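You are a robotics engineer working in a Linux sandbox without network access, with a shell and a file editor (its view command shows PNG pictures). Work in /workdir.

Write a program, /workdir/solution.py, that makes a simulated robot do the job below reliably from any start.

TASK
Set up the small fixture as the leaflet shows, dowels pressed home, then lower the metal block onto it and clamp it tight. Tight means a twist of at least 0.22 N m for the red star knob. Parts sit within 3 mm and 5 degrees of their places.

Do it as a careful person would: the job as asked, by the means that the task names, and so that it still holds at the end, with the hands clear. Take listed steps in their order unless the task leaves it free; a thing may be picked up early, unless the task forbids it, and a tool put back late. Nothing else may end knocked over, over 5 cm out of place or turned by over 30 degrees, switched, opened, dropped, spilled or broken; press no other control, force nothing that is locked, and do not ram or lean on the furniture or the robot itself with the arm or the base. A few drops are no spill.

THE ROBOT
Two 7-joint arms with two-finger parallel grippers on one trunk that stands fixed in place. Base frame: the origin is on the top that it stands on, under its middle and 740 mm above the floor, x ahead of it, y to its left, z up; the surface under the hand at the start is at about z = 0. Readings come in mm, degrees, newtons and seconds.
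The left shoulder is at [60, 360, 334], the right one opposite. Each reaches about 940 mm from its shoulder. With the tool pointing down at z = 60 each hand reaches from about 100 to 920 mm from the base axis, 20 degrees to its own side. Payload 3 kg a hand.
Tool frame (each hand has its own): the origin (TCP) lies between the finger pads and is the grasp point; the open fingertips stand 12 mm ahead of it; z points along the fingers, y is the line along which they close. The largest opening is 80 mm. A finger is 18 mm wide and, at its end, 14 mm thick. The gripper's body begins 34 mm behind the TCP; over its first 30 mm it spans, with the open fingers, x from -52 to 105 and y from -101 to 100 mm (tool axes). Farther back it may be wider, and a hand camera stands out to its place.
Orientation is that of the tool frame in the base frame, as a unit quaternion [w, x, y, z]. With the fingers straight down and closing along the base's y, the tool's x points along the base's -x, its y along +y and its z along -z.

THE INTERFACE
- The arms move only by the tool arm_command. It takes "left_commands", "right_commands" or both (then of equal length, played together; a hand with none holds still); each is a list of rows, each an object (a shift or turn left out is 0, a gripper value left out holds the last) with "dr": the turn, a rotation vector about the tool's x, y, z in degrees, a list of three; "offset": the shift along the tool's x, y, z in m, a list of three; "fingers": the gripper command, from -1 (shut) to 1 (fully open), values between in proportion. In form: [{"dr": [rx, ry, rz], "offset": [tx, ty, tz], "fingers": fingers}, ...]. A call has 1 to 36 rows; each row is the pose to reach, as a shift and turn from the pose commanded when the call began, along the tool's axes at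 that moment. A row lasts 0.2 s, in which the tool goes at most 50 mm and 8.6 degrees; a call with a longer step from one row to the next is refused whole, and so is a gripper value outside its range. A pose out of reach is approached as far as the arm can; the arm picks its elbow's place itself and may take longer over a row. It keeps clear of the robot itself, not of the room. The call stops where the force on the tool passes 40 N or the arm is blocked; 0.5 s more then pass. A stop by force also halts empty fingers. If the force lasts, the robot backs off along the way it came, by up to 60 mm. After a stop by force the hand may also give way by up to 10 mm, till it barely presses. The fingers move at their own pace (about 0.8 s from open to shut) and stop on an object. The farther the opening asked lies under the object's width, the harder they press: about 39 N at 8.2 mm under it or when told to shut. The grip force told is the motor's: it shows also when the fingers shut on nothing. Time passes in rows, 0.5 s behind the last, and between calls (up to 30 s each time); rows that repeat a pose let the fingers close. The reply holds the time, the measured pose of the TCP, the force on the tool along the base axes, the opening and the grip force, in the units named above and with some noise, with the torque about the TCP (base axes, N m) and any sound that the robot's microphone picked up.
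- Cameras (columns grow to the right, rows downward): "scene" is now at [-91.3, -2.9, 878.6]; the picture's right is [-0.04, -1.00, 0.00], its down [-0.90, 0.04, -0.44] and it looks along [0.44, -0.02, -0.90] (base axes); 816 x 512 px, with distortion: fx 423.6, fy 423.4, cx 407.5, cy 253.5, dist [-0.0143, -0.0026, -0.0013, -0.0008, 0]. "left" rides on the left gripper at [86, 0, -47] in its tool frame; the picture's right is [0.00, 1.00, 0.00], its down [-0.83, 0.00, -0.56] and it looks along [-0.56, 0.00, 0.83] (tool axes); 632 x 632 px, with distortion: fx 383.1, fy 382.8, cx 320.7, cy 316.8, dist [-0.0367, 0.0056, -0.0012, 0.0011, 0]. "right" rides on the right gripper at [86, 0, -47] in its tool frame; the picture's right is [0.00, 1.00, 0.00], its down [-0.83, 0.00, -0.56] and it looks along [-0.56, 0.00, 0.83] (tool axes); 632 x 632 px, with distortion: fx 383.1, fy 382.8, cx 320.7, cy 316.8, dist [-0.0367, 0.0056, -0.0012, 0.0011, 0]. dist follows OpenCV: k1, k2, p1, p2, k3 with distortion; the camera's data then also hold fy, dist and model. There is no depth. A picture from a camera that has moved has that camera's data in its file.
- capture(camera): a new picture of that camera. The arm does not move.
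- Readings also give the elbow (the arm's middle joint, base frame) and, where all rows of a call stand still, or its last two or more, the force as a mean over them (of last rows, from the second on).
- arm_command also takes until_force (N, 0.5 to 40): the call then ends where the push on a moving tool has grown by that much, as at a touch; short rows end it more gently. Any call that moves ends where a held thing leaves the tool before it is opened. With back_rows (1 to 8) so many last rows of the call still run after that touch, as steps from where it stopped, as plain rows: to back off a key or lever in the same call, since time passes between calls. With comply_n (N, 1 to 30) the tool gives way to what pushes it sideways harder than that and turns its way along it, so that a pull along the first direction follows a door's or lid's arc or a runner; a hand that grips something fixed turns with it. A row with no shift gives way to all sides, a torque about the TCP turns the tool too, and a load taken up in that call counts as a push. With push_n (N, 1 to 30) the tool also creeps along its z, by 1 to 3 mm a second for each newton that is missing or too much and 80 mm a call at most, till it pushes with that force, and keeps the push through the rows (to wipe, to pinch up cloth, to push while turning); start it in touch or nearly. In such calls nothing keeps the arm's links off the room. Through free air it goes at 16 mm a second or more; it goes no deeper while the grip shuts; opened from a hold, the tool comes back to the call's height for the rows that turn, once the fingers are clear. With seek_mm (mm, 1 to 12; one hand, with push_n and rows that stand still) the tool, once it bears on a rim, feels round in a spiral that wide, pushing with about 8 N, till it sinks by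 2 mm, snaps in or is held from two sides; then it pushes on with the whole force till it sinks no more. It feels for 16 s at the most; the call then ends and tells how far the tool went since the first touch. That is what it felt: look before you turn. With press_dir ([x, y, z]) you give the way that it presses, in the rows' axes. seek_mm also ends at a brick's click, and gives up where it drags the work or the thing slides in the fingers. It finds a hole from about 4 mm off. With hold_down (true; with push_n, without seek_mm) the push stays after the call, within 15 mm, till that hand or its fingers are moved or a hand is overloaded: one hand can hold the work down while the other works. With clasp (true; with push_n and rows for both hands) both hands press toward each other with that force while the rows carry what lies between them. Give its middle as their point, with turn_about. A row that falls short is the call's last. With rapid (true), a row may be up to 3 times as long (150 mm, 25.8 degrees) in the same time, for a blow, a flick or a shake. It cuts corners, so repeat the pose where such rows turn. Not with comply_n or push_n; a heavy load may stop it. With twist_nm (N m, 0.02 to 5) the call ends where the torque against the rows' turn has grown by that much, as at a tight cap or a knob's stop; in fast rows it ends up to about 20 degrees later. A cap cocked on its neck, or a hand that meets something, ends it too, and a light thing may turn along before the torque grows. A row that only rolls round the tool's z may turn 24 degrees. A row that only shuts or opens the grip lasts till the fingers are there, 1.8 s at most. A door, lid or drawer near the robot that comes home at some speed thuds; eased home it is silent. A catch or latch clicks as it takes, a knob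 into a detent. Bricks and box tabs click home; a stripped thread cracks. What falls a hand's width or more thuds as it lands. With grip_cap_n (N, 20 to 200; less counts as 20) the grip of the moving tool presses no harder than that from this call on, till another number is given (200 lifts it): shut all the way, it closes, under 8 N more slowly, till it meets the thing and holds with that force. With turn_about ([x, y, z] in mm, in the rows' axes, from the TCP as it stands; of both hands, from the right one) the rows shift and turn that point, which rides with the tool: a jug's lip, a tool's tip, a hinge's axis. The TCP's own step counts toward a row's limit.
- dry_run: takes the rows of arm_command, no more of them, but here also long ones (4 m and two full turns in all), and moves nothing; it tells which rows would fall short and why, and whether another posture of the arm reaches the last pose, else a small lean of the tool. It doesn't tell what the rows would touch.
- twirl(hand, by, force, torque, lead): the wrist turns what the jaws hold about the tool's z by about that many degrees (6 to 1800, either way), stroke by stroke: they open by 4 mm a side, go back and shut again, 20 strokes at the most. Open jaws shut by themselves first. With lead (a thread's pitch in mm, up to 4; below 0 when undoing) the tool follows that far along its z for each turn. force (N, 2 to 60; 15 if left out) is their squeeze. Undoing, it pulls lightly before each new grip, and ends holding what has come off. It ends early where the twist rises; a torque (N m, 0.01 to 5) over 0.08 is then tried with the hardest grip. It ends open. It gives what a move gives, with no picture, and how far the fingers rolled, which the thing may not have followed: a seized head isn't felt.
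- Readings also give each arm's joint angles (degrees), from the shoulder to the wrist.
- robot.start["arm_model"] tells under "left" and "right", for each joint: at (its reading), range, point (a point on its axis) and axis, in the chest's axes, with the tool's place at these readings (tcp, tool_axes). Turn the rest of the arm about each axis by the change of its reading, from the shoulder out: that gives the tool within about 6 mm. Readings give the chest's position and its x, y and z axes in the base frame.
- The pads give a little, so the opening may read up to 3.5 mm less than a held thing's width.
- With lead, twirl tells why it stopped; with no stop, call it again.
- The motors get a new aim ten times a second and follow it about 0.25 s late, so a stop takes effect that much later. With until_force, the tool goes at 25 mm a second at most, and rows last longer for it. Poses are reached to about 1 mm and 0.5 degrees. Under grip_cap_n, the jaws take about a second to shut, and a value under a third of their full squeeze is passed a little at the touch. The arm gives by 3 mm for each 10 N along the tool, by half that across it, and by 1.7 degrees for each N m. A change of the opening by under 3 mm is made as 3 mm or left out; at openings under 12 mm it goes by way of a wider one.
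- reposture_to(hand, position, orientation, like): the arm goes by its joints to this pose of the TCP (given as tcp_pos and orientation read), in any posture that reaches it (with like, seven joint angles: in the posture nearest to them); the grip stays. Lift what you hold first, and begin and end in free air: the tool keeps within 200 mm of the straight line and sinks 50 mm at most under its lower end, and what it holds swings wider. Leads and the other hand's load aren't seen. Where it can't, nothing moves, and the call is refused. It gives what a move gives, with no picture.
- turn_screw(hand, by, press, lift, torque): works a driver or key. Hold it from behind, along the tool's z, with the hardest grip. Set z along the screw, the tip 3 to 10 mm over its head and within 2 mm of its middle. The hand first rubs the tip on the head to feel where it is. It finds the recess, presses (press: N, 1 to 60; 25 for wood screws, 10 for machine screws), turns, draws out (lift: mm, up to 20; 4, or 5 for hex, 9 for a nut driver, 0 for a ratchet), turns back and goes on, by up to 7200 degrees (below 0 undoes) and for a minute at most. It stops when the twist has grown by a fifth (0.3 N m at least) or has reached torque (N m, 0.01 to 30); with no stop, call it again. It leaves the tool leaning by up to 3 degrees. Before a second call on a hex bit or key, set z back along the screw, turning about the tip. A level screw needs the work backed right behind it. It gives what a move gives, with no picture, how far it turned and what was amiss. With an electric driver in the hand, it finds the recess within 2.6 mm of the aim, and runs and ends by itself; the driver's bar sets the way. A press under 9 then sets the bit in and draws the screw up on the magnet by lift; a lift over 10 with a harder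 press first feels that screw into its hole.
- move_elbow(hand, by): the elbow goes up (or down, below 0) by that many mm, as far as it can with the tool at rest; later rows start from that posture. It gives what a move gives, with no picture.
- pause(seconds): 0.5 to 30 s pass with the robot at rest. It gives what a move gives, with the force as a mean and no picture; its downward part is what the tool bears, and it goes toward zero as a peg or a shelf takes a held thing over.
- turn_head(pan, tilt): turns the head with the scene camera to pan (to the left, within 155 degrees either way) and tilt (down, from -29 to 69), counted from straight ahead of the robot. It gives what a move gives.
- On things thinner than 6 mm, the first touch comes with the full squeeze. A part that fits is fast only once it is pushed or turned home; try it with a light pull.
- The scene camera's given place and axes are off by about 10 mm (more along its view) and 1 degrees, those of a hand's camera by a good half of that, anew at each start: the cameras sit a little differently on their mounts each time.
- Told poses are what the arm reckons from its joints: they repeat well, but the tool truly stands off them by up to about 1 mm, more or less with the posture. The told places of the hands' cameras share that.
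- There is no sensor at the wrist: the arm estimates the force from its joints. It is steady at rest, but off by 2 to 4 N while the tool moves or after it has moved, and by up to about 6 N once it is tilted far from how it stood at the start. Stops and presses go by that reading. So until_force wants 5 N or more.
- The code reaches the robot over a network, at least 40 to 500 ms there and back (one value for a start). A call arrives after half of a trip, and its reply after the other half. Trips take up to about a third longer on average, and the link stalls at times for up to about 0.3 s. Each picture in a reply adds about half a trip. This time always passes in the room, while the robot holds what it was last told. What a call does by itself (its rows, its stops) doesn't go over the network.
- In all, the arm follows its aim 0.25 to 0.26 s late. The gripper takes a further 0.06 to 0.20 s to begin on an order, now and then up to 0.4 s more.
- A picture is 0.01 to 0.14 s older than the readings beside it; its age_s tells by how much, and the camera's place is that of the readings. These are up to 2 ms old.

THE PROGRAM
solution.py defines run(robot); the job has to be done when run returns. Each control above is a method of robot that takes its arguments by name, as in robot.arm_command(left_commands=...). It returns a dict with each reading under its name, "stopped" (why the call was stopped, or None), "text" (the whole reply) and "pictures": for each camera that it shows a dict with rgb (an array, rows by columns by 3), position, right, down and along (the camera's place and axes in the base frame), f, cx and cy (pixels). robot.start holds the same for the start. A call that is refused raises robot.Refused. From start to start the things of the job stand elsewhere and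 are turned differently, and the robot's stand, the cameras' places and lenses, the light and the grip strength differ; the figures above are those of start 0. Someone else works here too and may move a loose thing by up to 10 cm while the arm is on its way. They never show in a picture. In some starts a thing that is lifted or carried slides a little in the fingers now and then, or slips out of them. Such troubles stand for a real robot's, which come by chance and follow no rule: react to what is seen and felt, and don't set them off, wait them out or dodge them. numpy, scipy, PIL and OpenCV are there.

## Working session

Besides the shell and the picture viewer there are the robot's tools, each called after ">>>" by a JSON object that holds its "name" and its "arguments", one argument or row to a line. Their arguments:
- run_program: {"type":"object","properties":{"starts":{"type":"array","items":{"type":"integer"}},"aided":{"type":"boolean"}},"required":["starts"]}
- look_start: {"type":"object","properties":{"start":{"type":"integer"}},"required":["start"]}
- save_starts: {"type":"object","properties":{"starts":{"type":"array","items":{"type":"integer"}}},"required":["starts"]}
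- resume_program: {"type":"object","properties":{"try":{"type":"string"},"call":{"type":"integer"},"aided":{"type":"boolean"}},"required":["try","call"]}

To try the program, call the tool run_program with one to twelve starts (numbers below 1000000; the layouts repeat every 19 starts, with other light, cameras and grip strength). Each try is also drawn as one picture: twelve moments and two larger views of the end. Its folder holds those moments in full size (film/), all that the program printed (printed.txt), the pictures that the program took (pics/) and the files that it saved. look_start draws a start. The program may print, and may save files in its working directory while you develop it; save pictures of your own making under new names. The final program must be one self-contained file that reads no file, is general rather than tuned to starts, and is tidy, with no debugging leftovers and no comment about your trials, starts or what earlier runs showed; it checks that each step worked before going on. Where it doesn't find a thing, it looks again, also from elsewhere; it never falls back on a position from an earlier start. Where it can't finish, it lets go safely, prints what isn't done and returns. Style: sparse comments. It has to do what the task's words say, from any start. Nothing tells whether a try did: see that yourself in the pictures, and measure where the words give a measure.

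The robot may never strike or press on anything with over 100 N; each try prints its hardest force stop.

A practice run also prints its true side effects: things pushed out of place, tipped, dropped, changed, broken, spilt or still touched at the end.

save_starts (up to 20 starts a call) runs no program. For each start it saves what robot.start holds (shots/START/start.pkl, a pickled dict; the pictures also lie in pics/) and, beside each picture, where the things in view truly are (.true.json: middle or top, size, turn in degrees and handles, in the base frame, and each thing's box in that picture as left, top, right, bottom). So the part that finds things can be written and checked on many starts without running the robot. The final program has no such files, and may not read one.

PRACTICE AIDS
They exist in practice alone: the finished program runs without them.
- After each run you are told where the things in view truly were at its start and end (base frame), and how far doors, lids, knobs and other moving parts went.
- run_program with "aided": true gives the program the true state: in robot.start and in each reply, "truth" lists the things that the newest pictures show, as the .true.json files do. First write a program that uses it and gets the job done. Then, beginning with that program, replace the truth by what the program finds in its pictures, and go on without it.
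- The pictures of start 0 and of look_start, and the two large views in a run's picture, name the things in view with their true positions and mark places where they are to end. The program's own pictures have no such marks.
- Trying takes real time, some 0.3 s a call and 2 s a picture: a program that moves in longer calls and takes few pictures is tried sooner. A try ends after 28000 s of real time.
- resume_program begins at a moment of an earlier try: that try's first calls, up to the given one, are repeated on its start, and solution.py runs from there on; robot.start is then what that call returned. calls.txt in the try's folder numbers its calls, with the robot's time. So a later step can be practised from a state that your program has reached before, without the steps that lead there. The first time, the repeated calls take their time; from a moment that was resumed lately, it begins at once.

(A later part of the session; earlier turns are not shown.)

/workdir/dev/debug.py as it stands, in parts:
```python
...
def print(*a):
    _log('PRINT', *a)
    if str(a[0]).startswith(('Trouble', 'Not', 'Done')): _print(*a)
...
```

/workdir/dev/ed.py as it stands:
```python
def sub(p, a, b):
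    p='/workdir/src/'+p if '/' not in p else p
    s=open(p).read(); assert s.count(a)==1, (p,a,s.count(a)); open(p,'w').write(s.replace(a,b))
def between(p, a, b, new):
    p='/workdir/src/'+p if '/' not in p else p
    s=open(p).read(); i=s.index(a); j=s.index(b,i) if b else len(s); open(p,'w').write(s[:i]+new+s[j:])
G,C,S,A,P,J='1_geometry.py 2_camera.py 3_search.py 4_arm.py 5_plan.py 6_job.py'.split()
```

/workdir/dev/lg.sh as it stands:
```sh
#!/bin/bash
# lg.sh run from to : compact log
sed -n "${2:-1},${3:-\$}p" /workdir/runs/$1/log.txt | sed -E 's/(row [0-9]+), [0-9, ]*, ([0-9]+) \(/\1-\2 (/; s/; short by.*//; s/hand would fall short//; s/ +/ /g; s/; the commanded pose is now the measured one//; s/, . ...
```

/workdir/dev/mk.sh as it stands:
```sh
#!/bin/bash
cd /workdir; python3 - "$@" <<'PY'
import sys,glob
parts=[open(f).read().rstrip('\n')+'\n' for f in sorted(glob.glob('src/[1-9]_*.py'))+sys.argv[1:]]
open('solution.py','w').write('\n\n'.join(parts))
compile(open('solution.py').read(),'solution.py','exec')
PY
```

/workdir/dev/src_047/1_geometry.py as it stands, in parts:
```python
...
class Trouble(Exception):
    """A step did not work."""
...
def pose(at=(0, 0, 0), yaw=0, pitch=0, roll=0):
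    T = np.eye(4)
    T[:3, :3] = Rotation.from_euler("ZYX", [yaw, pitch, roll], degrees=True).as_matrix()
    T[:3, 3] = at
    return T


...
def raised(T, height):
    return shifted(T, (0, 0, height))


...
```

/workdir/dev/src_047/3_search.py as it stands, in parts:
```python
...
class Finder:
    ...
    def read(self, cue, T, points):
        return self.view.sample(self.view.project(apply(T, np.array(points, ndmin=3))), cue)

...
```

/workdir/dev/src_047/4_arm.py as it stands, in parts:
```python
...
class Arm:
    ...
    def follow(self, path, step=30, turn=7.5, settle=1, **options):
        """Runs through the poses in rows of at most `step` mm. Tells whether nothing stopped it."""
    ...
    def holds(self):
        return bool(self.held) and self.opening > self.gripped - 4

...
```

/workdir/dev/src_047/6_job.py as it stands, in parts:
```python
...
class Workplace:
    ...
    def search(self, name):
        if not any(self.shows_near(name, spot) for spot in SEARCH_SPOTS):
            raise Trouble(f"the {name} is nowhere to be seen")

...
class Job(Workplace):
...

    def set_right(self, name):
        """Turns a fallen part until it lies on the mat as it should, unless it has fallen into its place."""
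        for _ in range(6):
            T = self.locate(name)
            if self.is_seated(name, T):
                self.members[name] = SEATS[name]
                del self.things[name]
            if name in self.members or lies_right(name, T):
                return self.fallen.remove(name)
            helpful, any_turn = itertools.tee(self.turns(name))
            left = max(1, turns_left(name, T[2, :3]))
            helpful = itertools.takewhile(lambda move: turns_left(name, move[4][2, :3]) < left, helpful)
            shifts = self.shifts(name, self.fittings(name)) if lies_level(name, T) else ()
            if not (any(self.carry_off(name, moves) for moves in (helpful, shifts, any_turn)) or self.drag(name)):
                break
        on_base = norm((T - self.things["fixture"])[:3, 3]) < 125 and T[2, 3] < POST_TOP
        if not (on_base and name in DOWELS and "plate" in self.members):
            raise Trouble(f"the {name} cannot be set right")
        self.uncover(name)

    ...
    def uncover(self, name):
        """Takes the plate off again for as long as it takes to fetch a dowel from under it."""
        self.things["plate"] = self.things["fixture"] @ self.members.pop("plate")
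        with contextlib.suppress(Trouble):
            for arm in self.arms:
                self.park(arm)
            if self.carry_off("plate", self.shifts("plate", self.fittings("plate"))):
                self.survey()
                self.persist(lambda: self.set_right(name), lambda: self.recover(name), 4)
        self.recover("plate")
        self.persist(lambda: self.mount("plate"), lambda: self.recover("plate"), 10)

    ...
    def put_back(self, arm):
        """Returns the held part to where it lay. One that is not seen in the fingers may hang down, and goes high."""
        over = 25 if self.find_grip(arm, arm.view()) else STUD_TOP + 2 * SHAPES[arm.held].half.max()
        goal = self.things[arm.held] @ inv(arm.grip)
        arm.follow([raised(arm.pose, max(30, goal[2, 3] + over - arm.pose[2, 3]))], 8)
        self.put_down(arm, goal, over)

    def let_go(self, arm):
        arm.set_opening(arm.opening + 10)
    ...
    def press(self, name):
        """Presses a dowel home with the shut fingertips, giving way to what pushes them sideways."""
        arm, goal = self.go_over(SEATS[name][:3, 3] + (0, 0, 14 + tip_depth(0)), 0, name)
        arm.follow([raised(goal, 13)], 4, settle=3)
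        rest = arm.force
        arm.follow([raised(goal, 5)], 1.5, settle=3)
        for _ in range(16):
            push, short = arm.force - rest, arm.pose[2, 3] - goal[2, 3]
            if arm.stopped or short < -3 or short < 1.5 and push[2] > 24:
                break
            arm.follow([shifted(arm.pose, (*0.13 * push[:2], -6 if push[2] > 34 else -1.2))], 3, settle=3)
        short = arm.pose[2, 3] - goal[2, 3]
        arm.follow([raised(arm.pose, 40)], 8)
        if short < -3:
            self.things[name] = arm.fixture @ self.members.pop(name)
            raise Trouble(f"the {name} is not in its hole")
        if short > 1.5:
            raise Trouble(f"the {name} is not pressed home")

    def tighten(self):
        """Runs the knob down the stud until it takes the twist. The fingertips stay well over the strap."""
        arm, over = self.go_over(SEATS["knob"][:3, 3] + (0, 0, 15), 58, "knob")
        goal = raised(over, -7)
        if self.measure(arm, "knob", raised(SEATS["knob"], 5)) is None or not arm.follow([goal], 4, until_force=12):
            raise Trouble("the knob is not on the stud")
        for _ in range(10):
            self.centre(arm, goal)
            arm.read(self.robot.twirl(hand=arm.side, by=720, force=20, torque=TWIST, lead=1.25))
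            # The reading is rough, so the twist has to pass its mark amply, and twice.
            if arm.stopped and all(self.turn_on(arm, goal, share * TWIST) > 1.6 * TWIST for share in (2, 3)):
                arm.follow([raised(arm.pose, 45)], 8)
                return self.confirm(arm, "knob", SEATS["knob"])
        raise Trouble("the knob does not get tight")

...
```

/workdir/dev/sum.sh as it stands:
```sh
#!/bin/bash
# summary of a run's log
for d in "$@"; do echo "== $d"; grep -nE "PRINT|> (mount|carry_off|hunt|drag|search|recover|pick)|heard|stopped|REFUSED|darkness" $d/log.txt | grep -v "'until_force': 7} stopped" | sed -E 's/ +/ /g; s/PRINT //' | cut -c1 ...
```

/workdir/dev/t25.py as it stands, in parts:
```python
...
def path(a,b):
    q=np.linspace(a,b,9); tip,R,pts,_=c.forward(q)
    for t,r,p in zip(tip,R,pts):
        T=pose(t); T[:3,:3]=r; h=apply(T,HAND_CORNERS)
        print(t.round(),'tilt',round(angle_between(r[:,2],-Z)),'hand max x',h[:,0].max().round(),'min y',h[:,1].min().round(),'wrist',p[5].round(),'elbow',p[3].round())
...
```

```bash
cd /workdir; for s in 96 97 98 99 100 101 102 103 104 105 106 107; do echo "$s: snaps $(grep -c 'heard: snap' runs/047_start$s/log.txt) thud $(grep -c 'thud' runs/047_start$s/log.txt) $(grep 'PRINT turn_on' runs/047_start$s/log.txt | awk '{printf "%.2f ",$3}') $(grep -o 'heard: [a-z ,]*' runs/047_start$s/log.txt | sort | uniq -c | tr '\n' ' ')"; done; n=$(grep -n "on its way: None" runs/047_start107/log.txt | head -1 | cut -d: -f1); W=220 dev/lg.sh 047_start107 $((n-22)) $((n+12))
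```

```text
96: snaps 2 thud 0 0.46 0.68        2 heard: snap 
97: snaps 2 thud 0 0.37 0.66        2 heard: snap 
98: snaps 2 thud 0 0.43 0.64        2 heard: snap 
99: snaps 2 thud 0 0.45 0.68        2 heard: snap 
100: snaps 2 thud 0 0.53 0.55        2 heard: snap 
101: snaps 2 thud 1 0.46 0.68        2 heard: snap       1 heard: thud  
102: snaps 2 thud 0 0.48 0.74        2 heard: snap 
103: snaps 2 thud 0 0.77 0.65        2 heard: snap 
104: snaps 2 thud 1 0.77 0.73        2 heard: snap       1 heard: thud  
105: snaps 2 thud 0 0.45 0.73        2 heard: snap 
106: snaps 2 thud 0 0.58 0.74        2 heard: snap 
107: snaps 2 thud 0 0.50 0.69        2 heard: snap 
fit fixture+plate+thin+thick [ 0.8 -1. 1.2] [-0. -0.1 -0.2] q 0.97 at [275.4 -98. 1. ]
fit block [-0.7 -0.2 -1. ] [-0. -0.8 0.2] q 0.92 at [274.7 -98.1 97.1]
fit block [-0.7 -0.2 2. ] [-0. -0.9 0.2] q 0.92 at [274.7 -98.1 97.1]
fit block [-0.7 -0.2 -3.9] [-0. -0.8 0.2] q 0.92 at [274.7 -98.1 97.1]
PRINT measure [-0.7 -0.3 -1. ]
> mount strap
> bring strap
> inspect strap
#305 t707 r [ 427.1 -619. 400.5] f [-0.6 0.8 0.6] o 66.1 q [-33 -20 -2 129 0 70 -34] 
#306 t708 r [ 428.6 -617.3 400.3] f [0.3 0.6 0.7] o 66.1 q [-33 -19 -2 129 -1 70 -34] 
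pic 043 scene #307 ([232.0, -291.0, 6.0], -124.0, 0)
= ['knob']
#309 t712 r [ 428.6 -617.3 400.3] f [0.2 0.6 0.6] o 80.1 q [-33 -19 -2 129 -1 70 -34] 
#311 t718 r [ 299.5 -292.1 117.3] f [ 0.4 -0.3 0.3] o 80.1 q [-13 4 24 153 7 68 6] 
pic 044 right #312 ([232.0, -291.0, 6.0], -124.0, 0)
<[ 232.6 -287.9 5.9] y-35.6>
#314 t726 r [ 428. -618.7 400. ] f [ 1.3 -2.5 2.4] o 80.1 q [-34 -20 -2 129 0 70 -35] 
> pick left strap <[ 232.6 -287.9 5.9] y-35.6>
#317 t731 l [429.2 618.1 400.3] f [-2.2 -2.4 -0.5] o 39.9 q [-26 -20 -8 129 -3 70 -32] 
#319 t740 l [322.9 18.3 194.9] f [-0.4 0.9 0.8] o 39.9 q [ 28 -7 25 149 4 37 -88] 
#320 t745 l [ 233. -288.6 98.8] f [ 0.3 -0.2 0. ] o 39.9 q [ 37 50 45 96 -43 53 -116] left hand out of reach, approached as far as the arm can: row 18 (row 18: the arm would meet the robot's body
PRINT Trouble: the left arm was stopped on its way: None
> recover strap
#321 t747 pause r [ 427.9 -618.6 400. ] f [ 1.5 -2.4 2.3] o 80.1 q [-33 -20 -2 129 0 70 -35] {'seconds': 0.5} 
#322 t750 l [ 232.9 -287.6 158.8] f [-0.9 -1.3 1.6] o 39.9 q [ 29 51 58 96 -48 62 -114] 
#323 t751 pause r [ 428. -618.5 400. ] f [ 1.4 -2.4 2.4] o 80.1 q [-33 -20 -2 129 0 70 -35] {'seconds': 0.5} 
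> mount strap
> set_right strap
> locate strap
#324 t752 move_e l [ 232.8 -287.6 158.7] f [-1. -1.3 1.6] o 39.9 q [ 29 51 58 96 -48 62 -114] {'by': 400} left hand out of reach, approached as far as the arm can: row 1
3  dry_run: left : row 1 (row 1: the arm would meet the other arm
```

```bash
cd /workdir && n=$(grep -n "does not sit" runs/047_start102/log.txt | head -1 | cut -d: -f1); W=200 dev/lg.sh 047_start102 $((n-30)) $((n+50))
```

```text
#252 t499 l [464.5 503.5 359.6] f [-2.1 0.1 0.8] o 0.0 q [-21 -22 1 138 0 64 -43] 
#253 t501 l [428.7 617.9 399.8] f [-1. 0.5 0.7] o 0.0 q [-29 -19 -5 129 -2 70 -33] 
pic 037 scene #254 ([198.0, -63.0, 29.0], 104.0, 0)
= []
#256 t505 l [428.7 617.8 399.8] f [-1. 0.5 0.8] o 79.9 q [-29 -19 -5 129 -2 70 -33] 
#258 t513 l [384.8 76.9 256.1] f [0.1 2.2 2.4] o 79.9 q [ 19 -15 22 146 7 48 -100] 
#259 t517 l [241.4 -80.2 172.7] f [-0.6 0.9 2.3] o 79.9 q [ 36 4 32 142 -4 35 -130] 
pic 038 left #260 ([198.0, -63.0, 29.0], 104.0, 0)
<[198.1 -62.1 29. ] y-164.6>
> pick left block <[198.1 -62.1 29. ] y-164.6>
#263 t520 l [241.4 -80.2 172.7] f [-0.5 0.9 2.2] o 72.0 q [ 36 4 32 142 -4 35 -130] 
#265 t523 l [190. -33.1 96.2] f [-1. -0.7 1.6] o 72.0 q [ 36 9 33 153 -13 20 -174] 
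pic 039 left #266 ([198.0, -63.0, 29.0], 104.0, 0)
fit block [0.6 0.1 0.4] [-0. 0. -0.2] q 0.91 at [198.8 -62. 29.4]
#267 t525 l [190.6 -32.9 68.5] f [0.9 1. 1.7] o 72.0 q [ 40 14 27 152 -23 17 -166] {'until_force': 10} 
#268 t527 l [191.3 -33.1 51. ] f [-0.3 -0.3 3. ] o 72.0 q [ 43 18 23 151 -28 14 -162] {'until_force': 10} 
#269 t528 l [190.9 -33. 47. ] f [ 0.8 -1.4 3. ] o 72.0 q [ 44 18 22 151 -30 14 -162] {'until_force': 10} 
pic 040 left #270 ([198.0, -63.0, 29.0], 104.0, 0)
fit block [-0.1 -0. -0. ] [-0. 0. 0.] q 0.66 at [198.6 -62.1 29.4]
#271 t530 l [190.8 -32.9 46.9] f [-0.6 3.4 11.3] o 56.2 q [ 44 18 22 151 -30 13 -161] 
#272 t532 l [190.6 -33. 72. ] f [ 1.6 1.3 -6.3] o 56.2 q [ 38 14 28 152 -23 17 -167] 
grip [30.1 0. 17.7] [ 0.6 -0. -100. ]
= (left, <[ 0. 0. 97.] y-0.0>)
> lower left <[ 0. 0. 97.] y-0.0>
#274 t538 l [304.2 -74.4 161.3] f [-16.3 2.7 -3.6] o 57.6 q [ 33 9 27 136 -4 38 -44] 
#275 t541 l [324.2 -83.5 162.6] f [-23.1 4. 14.5] o 68.4 q [ 34 11 25 134 -6 36 -26] 
> watch left
pic 041 left #276 ([311.0, -103.0, 129.0], -13.0, 85)
> find_grip left View
PRINT find_grip False
PRINT Trouble: the block does not sit in the fingers
> recover block
#277 t544 pause r [ 428.2 -618. 399.6] f [ 0.5 0.3 -0.1] o 79.9 q [-36 -19 1 129 0 70 -35] {'seconds': 0.5} 
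> put_back left
pic 042 left #278 ([311.0, -103.0, 129.0], -12.0, 85)
> find_grip left View
PRINT find_grip False
#279 t548 l [331.1 -81. 189.3] f [-0.1 1.6 -2.1] o 11.8 q [ 34 7 24 134 -7 38 -25] stopped in row 5 (left hand): the held thing left the tool
> put_down left <[190.1 -33. 46.5] y105.4> 262.5
#281 t554 l [222.7 -42.6 256.6] f [-1.7 1. 1. ] o 0.0 q [ 46 -15 21 146 7 48 -173] 
#282 t556 l [190.5 -33.4 308.1] f [-0.3 0.4 0.4] o 0.0 q [ 52 -23 19 145 9 57 -189] 
pic 043 left #283 ([411.0, -132.0, 38.0], 73.0, 90)
> find_grip left View
PRINT find_grip False
#284 t567 l [190.4 -33.1 235.9] f [-0.7 -0.1 0.4] o 0.0 q [ 52 -16 20 151 8 44 -188] {'until_force': 8} 
#285 t574 l [189.4 -33.5 164.5] f [0.1 0.7 3.6] o 0.0 q [ 51 -5 22 154 4 31 -186] {'until_force': 8} 
#286 t582 l [190. -33. 92.9] f [-0.4 0.3 1.5] o 0.0 q [ 50 8 20 154 -8 18 -178] {'until_force': 8} 
#287 t588 l [191. -33.3 42.9] f [0.3 0. 0.5] o 0.0 q [ 55 18 12 151 -19 12 -169] {'until_force': 8} 
PRINT Trouble: the block slipped out
> recover block
#288 t589 pause r [ 428.3 -618.1 399.5] f [ 0.9 0.4 -0.1] o 79.9 q [-36 -19 1 129 0 70 -35] {'seconds': 0.5} 
#289 t591 l [190.4 -32.9 103.4] f [-0.6 0.6 2.1] o 0.0 q [ 48 6 22 154 -7 21 -178] 
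#290 t592 pause r [ 428.3 -618.1 399.5] f [ 0.8 0.4 -0.1] o 79.9 q [-36 -19 1 129 0 70 -35] {'seconds': 0.5} 
> mount block
> set_right block
> locate block
#292 t600 l [488.1 333.3 286.3] f [-1. 0.2 -1. ] o 0.0 q [ 8 -17 -4 144 -1 53 -103] 
#293 t605 l [428.7 617.4 399.4] f [-1.9 -0.1 2. ] o 0.0 q [-22 -20 -12 129 -4 70 -31] 
pic 044 scene #294 ([411.0, -132.0, 38.0], 73.0, 90)
= []
> hunt block [707.9 533.5 29. ] list
#296 t609 l [428.7 617.4 399.3] f [-1.9 -0.1 2.1] o 79.7 q [-22 -20 -12 129 -4 70 -31] 
#298 t613 l [613.8 568.3 193.8] f [-1. 0.6 1.4] o 79.7 q [-15 15 -7 124 17 34 -55] 
pic 045 left #299 ([411.0, -132.0, 38.0], 73.0, 90)
#302 t616 l [602.6 533.1 271. ] f [-0.1 2.5 0.3] o 79.7 q [ -8 7 -10 119 1 54 -18] 
pic 046 left #303 ([411.0, -132.0, 38.0], 73.0, 90)
#306 t620 l [611.4 367.2 208.3] f [-0.4 0.2 2.2] o 79.7 q [ 8 8 -6 132 -38 35 92] 
pic 047 left #307 ([411.0, -132.0, 38.0], 73.0, 90)
PRINT best False <[680.7 562.4 28. ] y-158.7> [100. -0. 0.] q 0.12
PRINT best True None False q 0.00
= (<[680.7 562.4 28. ] y-158.7>, 0.11851851851851854)
#310 t658 l [276.3 -11. 285.6] f [0.5 0.8 0.3] o 79.7 q [ 45 -5 15 129 -1 77 -5] 
#311 t661 l [191.4 -56.4 295. ] f [ 0.9 -0.4 0.3] o 79.7 q [ 52 1 24 120 -7 88 -11] 
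pic 048 left #312 ([411.0, -132.0, 38.0], 73.0, 90)
> hunt block [ 413.4 -139. 14. ] list
#315 t667 l [ 348.3 -139.2 196. ] f [-1.4 -0.8 0.4] o 79.7 q [ 49 15 12 121 -4 45 63] 
pic 049 left #316 ([411.0, -132.0, 38.0], 73.0, 90)
#318 t676 l [446.6 546.4 387.8] f [-0.6 0. 0. ] o 79.7 q [ 15 -28 -35 134 -17 71 -11] 
#319 t677 l [428.5 618.3 399.9] f [-2.4 0.2 -0.7] o 79.7 q [ 12 -26 -41 129 -18 73 -20] 
#320 t679 repost l [428.4 617.7 399.8] f [-3.3 1.2 -0.2] o 79.7 q [ -4 -22 -27 129 -12 72 -25] 
```

```bash
cd /workdir && python3 - <<'E'
import re,os,collections
res=collections.defaultdict(list)
for run in sorted(os.listdir('runs')):
    p=f'runs/{run}/log.txt'
    if not os.path.exists(p) or int(run[:3])<27: continue
    L=open(p).read().split('\n')
    for i,l in enumerate(L):
        if re.search(r'> pick \w+ block',l):
            g=None; out=[]; kind=''
            for k in L[i+1:i+70]:
                m=re.search(r'grip \[(.*?)\] \[(.*?)\]',k)
                if m:
                    v=[float(x) for x in m[1].split()]; z=[float(x) for x in m[2].split()]
                    if g is None: g=(v,z)
                    else: out.append(round(z[0]-g[1][0]))
                if '> lower' in k or '> put_down' in k: kind=kind or k.split()[1]
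                if 'Trouble' in k: out.append(k.strip()[15:60]); break
                if '> let_go' in k: break
            if g:
                import math
                pitch=math.degrees(math.asin(g[1][0]/100))
                # horizontal offset
                a=math.radians(pitch); off=g[0][0]*math.cos(a)+g[0][2]*math.sin(a)
                res[round(abs(off)/6)*6].append((run[:3]+'_'+run[9:],round(pitch),kind[:3],out))
for k in sorted(res):
    print(k,len(res[k]))
    for r in res[k]:
        if k>=24 or any(isinstance(o,str) or abs(o)>4 for o in r[3]): print('   ',*r)
E
```

```text
0 3
12 1
18 57
    034_60 40 low ['the right arm was stopped on its way: stopped']
    040_81 30 low ['the left arm was stopped on its way: stopped ']
    045_89 40 low [1, -1, -11, 'the block does not go home']
    047_100 40 low [8]
24 6
    027_30 40 put []
    031_42 15 low [0]
    034_61 15 low [0]
    038_68 40 put []
    040_80 15 low [0]
    047_99 15 low [0]
30 17
    027_28 40 low [0]
    031_45 0 low [0]
    031_48 40 low [0]
    031_55 15 low [0]
    038_64 0 low [0]
    038_67 40 low [1]
    040_66 40 low [2]
    040_74 15 low [0]
    040_81 15 low [3]
    045_83 0 low [0]
    045_85 40 low [0]
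    045_86 40 low [0]
    045_89 0 low [8]
    045_93 15 low [1]
    047_102 0 low ['the block does not sit in the fingers']
    047_104 40 low [0]
    047_105 40 low [0]
36 1
    038_65 40 low ['the block does not sit in the fingers']
```

```bash
cd /workdir && for r in runs/03[4-9]_* runs/04*; do grep -h "PRINT Trouble" $r/log.txt 2>/dev/null | sed -E 's/^ *PRINT Trouble: //; s/(left|right) (arm|hand|forearm)/X/g; s/row [0-9]+/row/; s/; the comm.*//' | sort -u | sed "s|$|\t$(basename $r)|"; done | awk -F'\t' '{c[$1]++; r[$1]=r[$1]" "$2} END{for(k in c) print c[k], k, (c[k]<5? r[k]:"")}' | sort -rn | cut -c1-220
```

```text
22 the X was stopped on its way: stopped in row (X): the held thing left the tool 
10 the thick is no longer where it was 
5 the thin is no longer where it was 
5 the thick was not lifted 
4 the plate is no longer where it was  034_start58 045_start91 047_start100 047_start105
3 the thin was not gripped well  041_start65 042_start65 045_start83
3 the fingers met something beside the thin  038_start64 038_start66 041_start65
2 the thin was not lifted  047_start101 047_start105
2 the thin is not seen well  040_start65 041_start65
2 the thin cannot be set right  040_start65 043_start65
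2 the thick lies where no hand can get at it  034_start63 038_start70
2 the plate was not lifted  034_start58 040_start65
2 the knob was not lifted  038_start72 045_start89
2 the block does not sit in the fingers  038_start65 047_start102
1 the thin is nowhere to be seen  043_start65
1 the thin is not between the fingers  038_start66
1 the thin cannot be taken the right way  043_start65
1 the thick cannot be taken the right way  045_start89
1 the strap is no longer where it was  034_start60
1 the strap cannot be taken the right way  045_start95
1 the plate is nowhere to be seen  040_start78
1 the plate does not sit in the fingers  045_start89
1 the knob slipped out  034_start57
1 the knob is nowhere to be seen  045_start89
1 the knob is not between the fingers  038_start109
1 the knob is no longer where it was  045_start95
1 the knob cannot be taken the right way  045_start86
1 the knob cannot be set right  045_start86
1 the fixture is nowhere to be seen  038_start65
1 the fingers met something beside the strap  034_start60
1 the block slipped out  047_start102
1 the block does not go home  045_start89
1 the X was stopped on its way: stopped in row (X): the force on the tool passed its limit at 40 N (the readings are from after the stop)  038_start65
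1 the X was stopped on its way: None  047_start107
```

```bash
cd /workdir && PYTHONPATH=dev python3 - <<'E'
from ed import *
sub(J,'''        self.things["plate"] = self.things["fixture"] @ self.members.pop("plate")
''','''        self.unseat("plate")
''')
sub(J,'''            self.things[name] = arm.fixture @ self.members.pop(name)
''','''            self.unseat(name)
''')
sub(J,'''            raise Trouble("the knob is not on the stud")
''','''            self.unseat("knob")
            raise Trouble("the knob is not on the stud")
''')
sub(J,'''    def set_right(self, name):
''','''    def unseat(self, name):
        self.things[name] = self.things["fixture"] @ self.members.pop(name)

    def set_right(self, name):
''')
sub(J,'''        arm.follow([raised(arm.pose, max(30, goal[2, 3] + over - arm.pose[2, 3]))], 8)
''','''        arm.follow([raised(arm.pose, max(30, goal[2, 3] + over - arm.pose[2, 3]))], 8)
        if not arm.holds():
            raise Trouble(f"the {arm.held} slipped out")
''')
E
dev/mk.sh dev/debug.py
```

```text
(no output)
```

>>> {"name": "run_program", "arguments": {
  "starts": [108,110,111,112,113,114,115,116,117,118,119,120],
  "aided": true
}}

```text
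start 108: the program ran to its end; ended at 1364 s after 534 calls; force stops 0; side effects: none; picture: runs/048_start108/film.png
truly, at the start (base frame, mm): pallet plate middle [160.0, 114.0, 9.0], turned 64.0 degrees; metal block middle [452.0, -390.0, 29.0], turned -89.0 degrees; clamp strap middle [289.0, -302.0, 6.0], turned 9.0 degrees; thin dowel middle [359.0, 199.0, 6.0], turned 75.0 degrees; thick dowel middle [374.0, -55.0, 8.0], turned 22.0 degrees; leaflet middle [524.0, -100.0, 133.0], turned -90.0 degrees; dowel holder middle [315.0, 120.0, 8.0], turned -90.0 degrees
truly, at the end (base frame, mm): pallet plate middle [225.0, -100.0, 59.0], turned -90.0 degrees; metal block middle [225.0, -100.0, 97.0], turned -90.0 degrees; clamp strap middle [280.0, -100.0, 132.0], turned -90.0 degrees; red star knob middle [287.0, -100.0, 150.0], turned -171.0 degrees
Done: the block is clamped.

start 110: the program ran to its end; ended at 1740 s after 727 calls; force stops 0; side effects: none; picture: runs/048_start110/film.png
truly, at the start (base frame, mm): pallet plate middle [294.0, 335.0, 9.0], turned -85.0 degrees; metal block middle [180.0, -50.0, 29.0], turned 62.0 degrees; clamp strap middle [263.0, -259.0, 6.0], turned 111.0 degrees; thin dowel middle [397.0, 384.0, 6.0], turned 58.0 degrees; thick dowel middle [227.0, 80.0, 8.0], turned -90.0 degrees; red star knob middle [433.0, -175.0, 12.0], turned -29.0 degrees; leaflet middle [597.0, 52.0, 133.0], turned -90.0 degrees; dowel holder middle [415.0, 270.0, 8.0], turned -90.0 degrees
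truly, at the end (base frame, mm): pallet plate middle [325.0, 50.0, 59.0], turned -90.0 degrees; metal block middle [325.0, 50.0, 97.0], turned -90.0 degrees; clamp strap middle [380.0, 51.0, 132.0], turned -90.0 degrees; red star knob middle [387.0, 50.0, 150.0], turned 71.0 degrees
Trouble: the left arm was stopped on its way: stopped in row 16 (left hand): the held thing left the tool; the commanded pose is now the measured one
Trouble: the thin is no longer where it was
Trouble: the left arm was stopped on its way: stopped in row 14 (left hand): the held thing left the tool; the commanded pose is now the measured one
Trouble: the right arm was stopped on its way: stopped in row 5 (right hand): the held thing left the tool; the commanded pose is now the measured one
Done: the block is clamped.

start 111: the program ran to its end; ended at 1293 s after 559 calls; force stops 0; side effects: none; picture: runs/048_start111/film.png
truly, at the start (base frame, mm): pallet plate middle [240.0, 300.0, 9.0], turned 124.0 degrees; metal block middle [237.0, -141.0, 29.0], turned 10.0 degrees; clamp strap middle [392.0, -323.0, 6.0], turned 27.0 degrees; thin dowel middle [324.0, 181.0, 6.0], turned 21.0 degrees; thick dowel middle [469.0, 20.0, 8.0], turned -48.0 degrees; red star knob middle [362.0, -119.0, 12.0], turned 143.0 degrees; leaflet middle [630.0, 44.0, 133.0], turned -90.0 degrees; dowel holder middle [415.0, 270.0, 8.0], turned -90.0 degrees
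truly, at the end (base frame, mm): pallet plate middle [325.0, 50.0, 59.0], turned -90.0 degrees; metal block middle [325.0, 50.0, 97.0], turned -90.0 degrees; clamp strap middle [380.0, 50.0, 132.0], turned -90.0 degrees; red star knob middle [387.0, 50.0, 150.0], turned -162.0 degrees
Trouble: the thick is no longer where it was
Trouble: the left arm was stopped on its way: stopped in row 5 (left hand): the held thing left the tool; the commanded pose is now the measured one
Done: the block is clamped.

start 112: the program ran to its end; ended at 1001 s after 408 calls; force stops 0; side effects: none; picture: runs/048_start112/film.png
truly, at the start (base frame, mm): pallet plate middle [178.0, 44.0, 9.0], turned -101.0 degrees; metal block middle [207.0, -205.0, 29.0], turned 65.0 degrees; clamp strap middle [275.0, -396.0, 6.0], turned 41.0 degrees; thin dowel middle [495.0, 132.0, 6.0], turned 82.0 degrees; thick dowel middle [556.0, 199.0, 8.0], turned 32.0 degrees; red star knob middle [473.0, -155.0, 12.0], turned 91.0 degrees; leaflet middle [623.0, -94.0, 133.0], turned -92.0 degrees; dowel holder middle [415.0, 170.0, 8.0], turned -90.0 degrees
truly, at the end (base frame, mm): pallet plate middle [325.0, -50.0, 59.0], turned -90.0 degrees; metal block middle [325.0, -50.0, 97.0], turned -90.0 degrees; clamp strap middle [380.0, -50.0, 132.0], turned -90.0 degrees; red star knob middle [387.0, -50.0, 150.0], turned -87.0 degrees
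Trouble: the block is no longer where it was
Done: the block is clamped.

start 113: the program ran to its end; ended at 1210 s after 499 calls; force stops 0; side effects: none; picture: runs/048_start113/film.png
truly, at the start (base frame, mm): pallet plate middle [254.0, 244.0, 9.0], turned 136.0 degrees; metal block middle [301.0, -301.0, 29.0], turned -138.0 degrees; clamp strap middle [337.0, -166.0, 6.0], turned -147.0 degrees; thin dowel middle [187.0, 65.0, 6.0], turned 0.0 degrees; thick dowel middle [377.0, 188.0, 8.0], turned 28.0 degrees; red star knob middle [257.0, -102.0, 12.0], turned -45.0 degrees; leaflet middle [580.0, 190.0, 133.0], turned -98.0 degrees; dowel holder middle [415.0, 270.0, 8.0], turned -90.0 degrees
truly, at the end (base frame, mm): pallet plate middle [325.0, 50.0, 59.0], turned -90.0 degrees; metal block middle [325.0, 51.0, 97.0], turned -90.0 degrees; clamp strap middle [380.0, 51.0, 132.0], turned -90.0 degrees; red star knob middle [387.0, 50.0, 150.0], turned -168.0 degrees
Trouble: the block is no longer where it was
Done: the block is clamped.

start 114: the program ran to its end; ended at 1049 s after 413 calls; force stops 0; side effects: none; picture: runs/048_start114/film.png
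truly, at the start (base frame, mm): pallet plate middle [294.0, 360.0, 9.0], turned 144.0 degrees; metal block middle [273.0, -206.0, 29.0], turned -56.0 degrees; clamp strap middle [477.0, 22.0, 6.0], turned -171.0 degrees; thin dowel middle [211.0, 139.0, 6.0], turned 12.0 degrees; thick dowel middle [354.0, 168.0, 8.0], turned -37.0 degrees; red star knob middle [366.0, -382.0, 12.0], turned 69.0 degrees; leaflet middle [621.0, -71.0, 133.0], turned -88.0 degrees
truly, at the end (base frame, mm): pallet plate middle [325.0, 0.0, 59.0], turned -90.0 degrees; metal block middle [325.0, -1.0, 97.0], turned -90.0 degrees; clamp strap middle [380.0, 0.0, 132.0], turned -90.0 degrees; red star knob middle [387.0, 0.0, 150.0], turned 162.0 degrees
Done: the block is clamped.

start 115: the program ran to its end; ended at 888 s after 381 calls; force stops 0; side effects: none; picture: runs/048_start115/film.png
truly, at the start (base frame, mm): pallet plate middle [191.0, 181.0, 9.0], turned 170.0 degrees; metal block middle [256.0, -305.0, 29.0], turned 151.0 degrees; clamp strap middle [393.0, -452.0, 6.0], turned 107.0 degrees; thin dowel middle [354.0, 129.0, 6.0], turned 161.0 degrees; thick dowel middle [384.0, 77.0, 8.0], turned -137.0 degrees; red star knob middle [602.0, -300.0, 12.0], turned 88.0 degrees; leaflet middle [587.0, -14.0, 133.0], turned -93.0 degrees; dowel holder middle [415.0, 170.0, 8.0], turned -90.0 degrees
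truly, at the end (base frame, mm): pallet plate middle [325.0, -50.0, 59.0], turned -90.0 degrees; metal block middle [325.0, -50.0, 97.0], turned -90.0 degrees; clamp strap middle [380.0, -50.0, 132.0], turned -90.0 degrees; red star knob middle [387.0, -50.0, 150.0], turned -64.0 degrees
Done: the block is clamped.

start 116: the program ran to its end; ended at 1508 s after 638 calls; force stops 0; side effects: none; picture: runs/048_start116/film.png
truly, at the start (base frame, mm): pallet plate middle [245.0, 259.0, 9.0], turned 41.0 degrees; metal block middle [147.0, -57.0, 29.0], turned 180.0 degrees; clamp strap middle [179.0, -253.0, 6.0], turned 63.0 degrees; thin dowel middle [301.0, 420.0, 6.0], turned 106.0 degrees; thick dowel middle [168.0, 54.0, 8.0], turned -172.0 degrees; red star knob middle [405.0, -249.0, 12.0], turned 110.0 degrees; dowel holder middle [415.0, 270.0, 8.0], turned -90.0 degrees; leaflet middle [623.0, -6.0, 133.0], turned -88.0 degrees
truly, at the end (base frame, mm): pallet plate middle [325.0, 50.0, 59.0], turned -90.0 degrees; metal block middle [325.0, 50.0, 97.0], turned -90.0 degrees; clamp strap middle [380.0, 50.0, 132.0], turned -90.0 degrees; red star knob middle [387.0, 50.0, 150.0], turned -92.0 degrees
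Trouble: the left arm was stopped on its way: stopped in row 24 (left hand): the held thing left the tool; the commanded pose is now the measured one
Done: the block is clamped.

start 117: the program ran to its end; ended at 1152 s after 537 calls; force stops 0; side effects: none; picture: runs/048_start117/film.png
truly, at the start (base frame, mm): pallet plate middle [293.0, 187.0, 9.0], turned 180.0 degrees; metal block middle [339.0, -334.0, 29.0], turned 104.0 degrees; clamp strap middle [231.0, -277.0, 6.0], turned 8.0 degrees; thin dowel middle [220.0, 1.0, 6.0], turned 38.0 degrees; thick dowel middle [315.0, 24.0, 8.0], turned 113.0 degrees; leaflet middle [587.0, -58.0, 133.0], turned -81.0 degrees; dowel holder middle [415.0, 70.0, 8.0], turned -90.0 degrees
truly, at the end (base frame, mm): pallet plate middle [325.0, -150.0, 59.0], turned -90.0 degrees; metal block middle [325.0, -150.0, 97.0], turned -90.0 degrees; clamp strap middle [380.0, -150.0, 132.0], turned -90.0 degrees; red star knob middle [387.0, -150.0, 150.0], turned -21.0 degrees
Done: the block is clamped.

start 118: the program ran to its end; ended at 1224 s after 546 calls; force stops 0; side effects: none; picture: runs/048_start118/film.png
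truly, at the start (base frame, mm): pallet plate middle [149.0, 163.0, 9.0], turned -87.0 degrees; metal block middle [267.0, -259.0, 29.0], turned -42.0 degrees; clamp strap middle [397.0, -311.0, 6.0], turned 20.0 degrees; thin dowel middle [262.0, 160.0, 6.0], turned 25.0 degrees; thick dowel middle [306.0, 195.0, 8.0], turned 6.0 degrees; red star knob middle [206.0, -114.0, 12.0], turned -63.0 degrees; leaflet middle [553.0, -61.0, 133.0], turned -87.0 degrees
truly, at the end (base frame, mm): pallet plate middle [275.0, 0.0, 59.0], turned -90.0 degrees; metal block middle [275.0, 1.0, 97.0], turned -90.0 degrees; clamp strap middle [330.0, 0.0, 132.0], turned -90.0 degrees; red star knob middle [337.0, 0.0, 150.0], turned -137.0 degrees
Trouble: the left arm was stopped on its way: stopped in row 7 (left hand): the held thing left the tool; the commanded pose is now the measured one
Trouble: the left arm was stopped on its way: stopped in row 5 (left hand): the held thing left the tool; the commanded pose is now the measured one
Trouble: the left arm was stopped on its way: stopped in row 19 (left hand): the held thing left the tool; the commanded pose is now the measured one
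Done: the block is clamped.

start 119: the program ran to its end; ended at 882 s after 391 calls; force stops 0; side effects: none; picture: runs/048_start119/film.png
truly, at the start (base frame, mm): pallet plate middle [377.0, 263.0, 9.0], turned 164.0 degrees; metal block middle [168.0, -106.0, 29.0], turned 160.0 degrees; clamp strap middle [432.0, -319.0, 6.0], turned -139.0 degrees; thin dowel middle [231.0, 18.0, 6.0], turned -175.0 degrees; thick dowel middle [175.0, 56.0, 8.0], turned 23.0 degrees; red star knob middle [459.0, -512.0, 12.0], turned -117.0 degrees; leaflet middle [626.0, -42.0, 133.0], turned -88.0 degrees; dowel holder middle [415.0, 120.0, 8.0], turned -90.0 degrees
truly, at the end (base frame, mm): pallet plate middle [325.0, -100.0, 59.0], turned -90.0 degrees; metal block middle [325.0, -100.0, 97.0], turned -90.0 degrees; clamp strap middle [380.0, -100.0, 132.0], turned -90.0 degrees; red star knob middle [387.0, -100.0, 150.0], turned -22.0 degrees
Done: the block is clamped.

start 120: the program ran to its end; ended at 4286 s after 1340 calls; force stops 0; side effects: none; picture: runs/048_start120/film.png
truly, at the start (base frame, mm): pallet plate middle [76.0, 140.0, 9.0], turned -46.0 degrees; metal block middle [205.0, -197.0, 29.0], turned -11.0 degrees; clamp strap middle [343.0, -392.0, 6.0], turned -141.0 degrees; thin dowel middle [298.0, 193.0, 6.0], turned -25.0 degrees; thick dowel middle [210.0, -104.0, 8.0], turned 30.0 degrees; red star knob middle [375.0, -202.0, 12.0], turned -110.0 degrees; leaflet middle [549.0, -33.0, 133.0], turned -97.0 degrees
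truly, at the end (base frame, mm): pallet plate middle [239.0, 199.0, 9.0], turned -60.0 degrees; metal block middle [274.0, 4.0, 39.0], turned -84.0 degrees; clamp strap middle [343.0, -392.0, 6.0], turned -141.0 degrees; thin dowel middle [240.0, 377.0, 6.0], turned 13.0 degrees; thick dowel middle [256.0, 171.0, 18.0], turned 18.0 degrees; red star knob middle [375.0, -202.0, 12.0], turned -110.0 degrees
Trouble: the block does not go home
Trouble: the block is not at its place
Trouble: the block is not at its place
Trouble: the block is not at its place
Trouble: the block is nowhere to be seen
Trouble: the block is nowhere to be seen
Trouble: the block is nowhere to be seen
Not done: lowering the block, laying the strap on, tightening the knob
```

```bash
cd /workdir; W=200 dev/sum.sh runs/048_start120 | head -70
```

```text
== runs/048_start120
35: > mount plate
50: > carry_off plate generator
62: > pick right plate <[ 76.5 140.9 9.1] y44.4>
79: #91 t218 arm_co r [ 523.3 -411.7 14.4] f [ 0.4 -0.6 -3.1] o 55.9 q [-14 27 6 141 -12 12 78] {'until_force': 8} stopped in row 16 (right hand): TOUCH
93: > pick right plate <[ 519.1 -400.4 9.1] y-165.3>
132: measure [-0.4 0.6 0.7]
133: > mount thin
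146: > pick right thin <[298. 193.8 6. ] y62.2>
173: #156 t367 arm_co r [266. 41.4 84.8] f [-3.6 -3.3 5.1] o 10.7 q [100 49 -15 109 -44 97 -24] {'until_force': 8} stopped in row 9 (right hand): TOUCH
185: measure None
202: measure [-0.7 -2.2 -4.5]
222: > mount thick
236: > carry_off thick generator
238: > drag thick
243: #212 t545 arm_co l [ 214.4 -101.4 27.8] f [ 0.2 -0.2 -0.6] o 0.0 q [ 41 30 25 136 -36 21 -57] {'until_force': 6} stopped in row 16 (left hand): TOUCH
260: > carry_off thick generator
261: > pick right thick <[185.1 -94.7 8. ] y27.7>
277: #245 t662 arm_co r [ 520. -400.6 14.9] f [ 1.5 -0.7 -0.5] o 14.8 q [-31 31 23 133 -22 32 18] {'until_force': 8} stopped in row 16 (right hand): TOUCH
291: > pick right thick <[ 519.2 -400.3 8. ] y170.1>
330: measure [-0.2 -0.1 -3. ]
349: #299 t776 arm_co l [275.1 -33.6 94.5] f [-1. -0.6 16.7] o 0.0 q [ 23 14 35 147 -22 23 -43] heard: snap
354: > mount block
367: > pick left block <[ 205.5 -196.6 29.1] y78.9>
393: #332 t848 arm_co l [275. -20.6 122.5] f [ 0.7 0.1 -5.4] o 56.0 q [ 44 24 24 121 -23 77 -8] {'until_force': 13} stopped in row 10 (left hand): TOUCH
405: #338 t859 arm_co l [274.9 -20.5 123.1] f [ 1.5 -3. -7.5] o 56.0 q [ 43 22 24 124 -23 73 -8] {'until_force': 13} stopped in row 10 (left hand): TOUCH
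407: #340 t878 arm_co l [274.9 -25.2 117.6] f [ 2.4 -1.9 -6.3] o 56.0 q [ 44 24 24 122 -24 75 -8] {'until_force': 13} stopped in row 4 (left hand): TOUCH
409: #342 t898 arm_co l [274.3 -24.7 117.7] f [ 1.4 -1.6 -6.7] o 56.0 q [ 43 24 24 122 -24 74 -8] {'until_force': 13} stopped in row 5 (left hand): TOUCH
421: #348 t911 arm_co l [274.5 -19.1 124.6] f [ 0.3 -0.1 -5.3] o 56.0 q [ 41 18 25 128 -22 66 -10] {'until_force': 13} stopped in row 8 (left hand): TOUCH
423: #350 t930 arm_co l [275.7 -22.6 119.3] f [ 1.5 -2.6 -6.4] o 56.0 q [ 42 21 25 125 -24 70 -10] {'until_force': 13} stopped in row 4 (left hand): TOUCH
425: #352 t949 arm_co l [275.1 -25.1 117.3] f [ 0.8 -0.3 -7.8] o 56.0 q [ 42 22 25 125 -24 70 -9] {'until_force': 13} stopped in row 4 (left hand): TOUCH
427: Trouble: the block does not go home
428: > recover block
440: #360 t969 arm_co l [ 223.4 -201.2 45.4] f [ 0.1 0.4 -6.9] o 56.0 q [ 49 41 21 106 11 50 48] {'until_force': 8} stopped in row 16 (left hand): TOUCH
445: > mount block
455: > hunt block [ 205.2 -197.4 29.2] list
466: best False <[ 203.4 -198.4 29. ] y79.3> [ -0. -0. 100.] q 0.85
480: > pick left block <[ 204.2 -198.5 29.1] y79.0>
506: #414 t1095 arm_co l [274.7 -30.3 124.7] f [ 0.3 -1.9 -3.7] o 56.0 q [ 42 11 20 138 -15 46 -15] {'until_force': 13} stopped in row 9 (left hand): TOUCH
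518: #420 t1108 arm_co l [274.6 -30.4 124.5] f [ 0.7 0.5 -5.4] o 56.0 q [ 42 11 21 138 -15 47 -15] {'until_force': 13} stopped in row 9 (left hand): TOUCH
519: #421 t1115 arm_co l [275.1 -35.7 116.1] f [ 1.1 0.2 -5.1] o 56.0 q [ 44 16 20 132 -18 55 -12] {'push_n': 8, 'seek_mm': 4, 'press_dir': [-0.2663336845254355, -0.0029936375197232856, 0.963876240303
532: measure None
546: measure [-0.1 -4.4 8.7]
547: Trouble: the block is not at its place
548: > recover block
552: > mount block
560: > hunt block [ 651. -582.1 29. ] list
567: best False <[ 659.4 -621.4 52. ] y-142.9> [ 0. -100. 0.] q 0.08
568: best True None False q 0.00
570: > hunt block [ 204.2 -198.5 29.1] list
581: best False None False q 0.00
582: best True None False q 0.00
584: > hunt block [283.6 -5.9 70. ] list
595: best False <[274.2 -3.5 103.6] y0.2> [-0.2 12.7 99.2] q 0.80
598: > carry_off block takewhile
601: > pick left block <[274.2 -3.5 103.6] y0.2>
620: #511 t1392 arm_co l [243.2 192.5 45.3] f [ 0.7 0.7 -7. ] o 56.0 q [ 5 10 36 163 -23 38 4] {'until_force': 8} stopped in row 17 (left hand): TOUCH
630: > hunt block [239.8 200.4 29.8] list
642: best False <[238.3 200. 29. ] y-149.8> [ 0. -0. 100.] q 0.66
643: best True <[238.3 200. 29. ] y-149.8> [ 0. -0. 100.] q 0.66
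656: > pick left block <[238.6 200.6 29.2] y30.0>
682: #562 t1543 arm_co l [274.9 -33.3 121.4] f [ 2.7 -0.4 -7.5] o 56.0 q [ 19 27 48 125 -32 71 0] {'until_force': 13} stopped in row 11 (left hand): TOUCH
694: #568 t1555 arm_co l [274.6 -30.5 125.3] f [ 1. 1.2 -6.3] o 56.0 q [ 17 24 49 128 -31 67 -2] {'until_force': 13} stopped in row 9 (left hand): TOUCH
695: #569 t1569 arm_co l [276.1 -34.7 118.4] f [ 1. -0.4 -7. ] o 56.0 q [ 21 28 46 123 -32 73 -2] {'push_n': 8, 'seek_mm': 4, 'press_dir': [-0.4654360369188925, -0.00035598932032043784, 0.885081447556
696: #570 t1571 arm_co l [275.5 -35.8 117.4] f [ 0.3 -1.7 -7.4] o 56.0 q [ 20 26 47 126 -32 68 -2] {'until_force': 13} stopped in row 4 (left hand): TOUCH
708: measure None
720: measure [-0.2 -3.2 7.5]
721: Trouble: the block is not at its place
722: > recover block
726: > mount block
```

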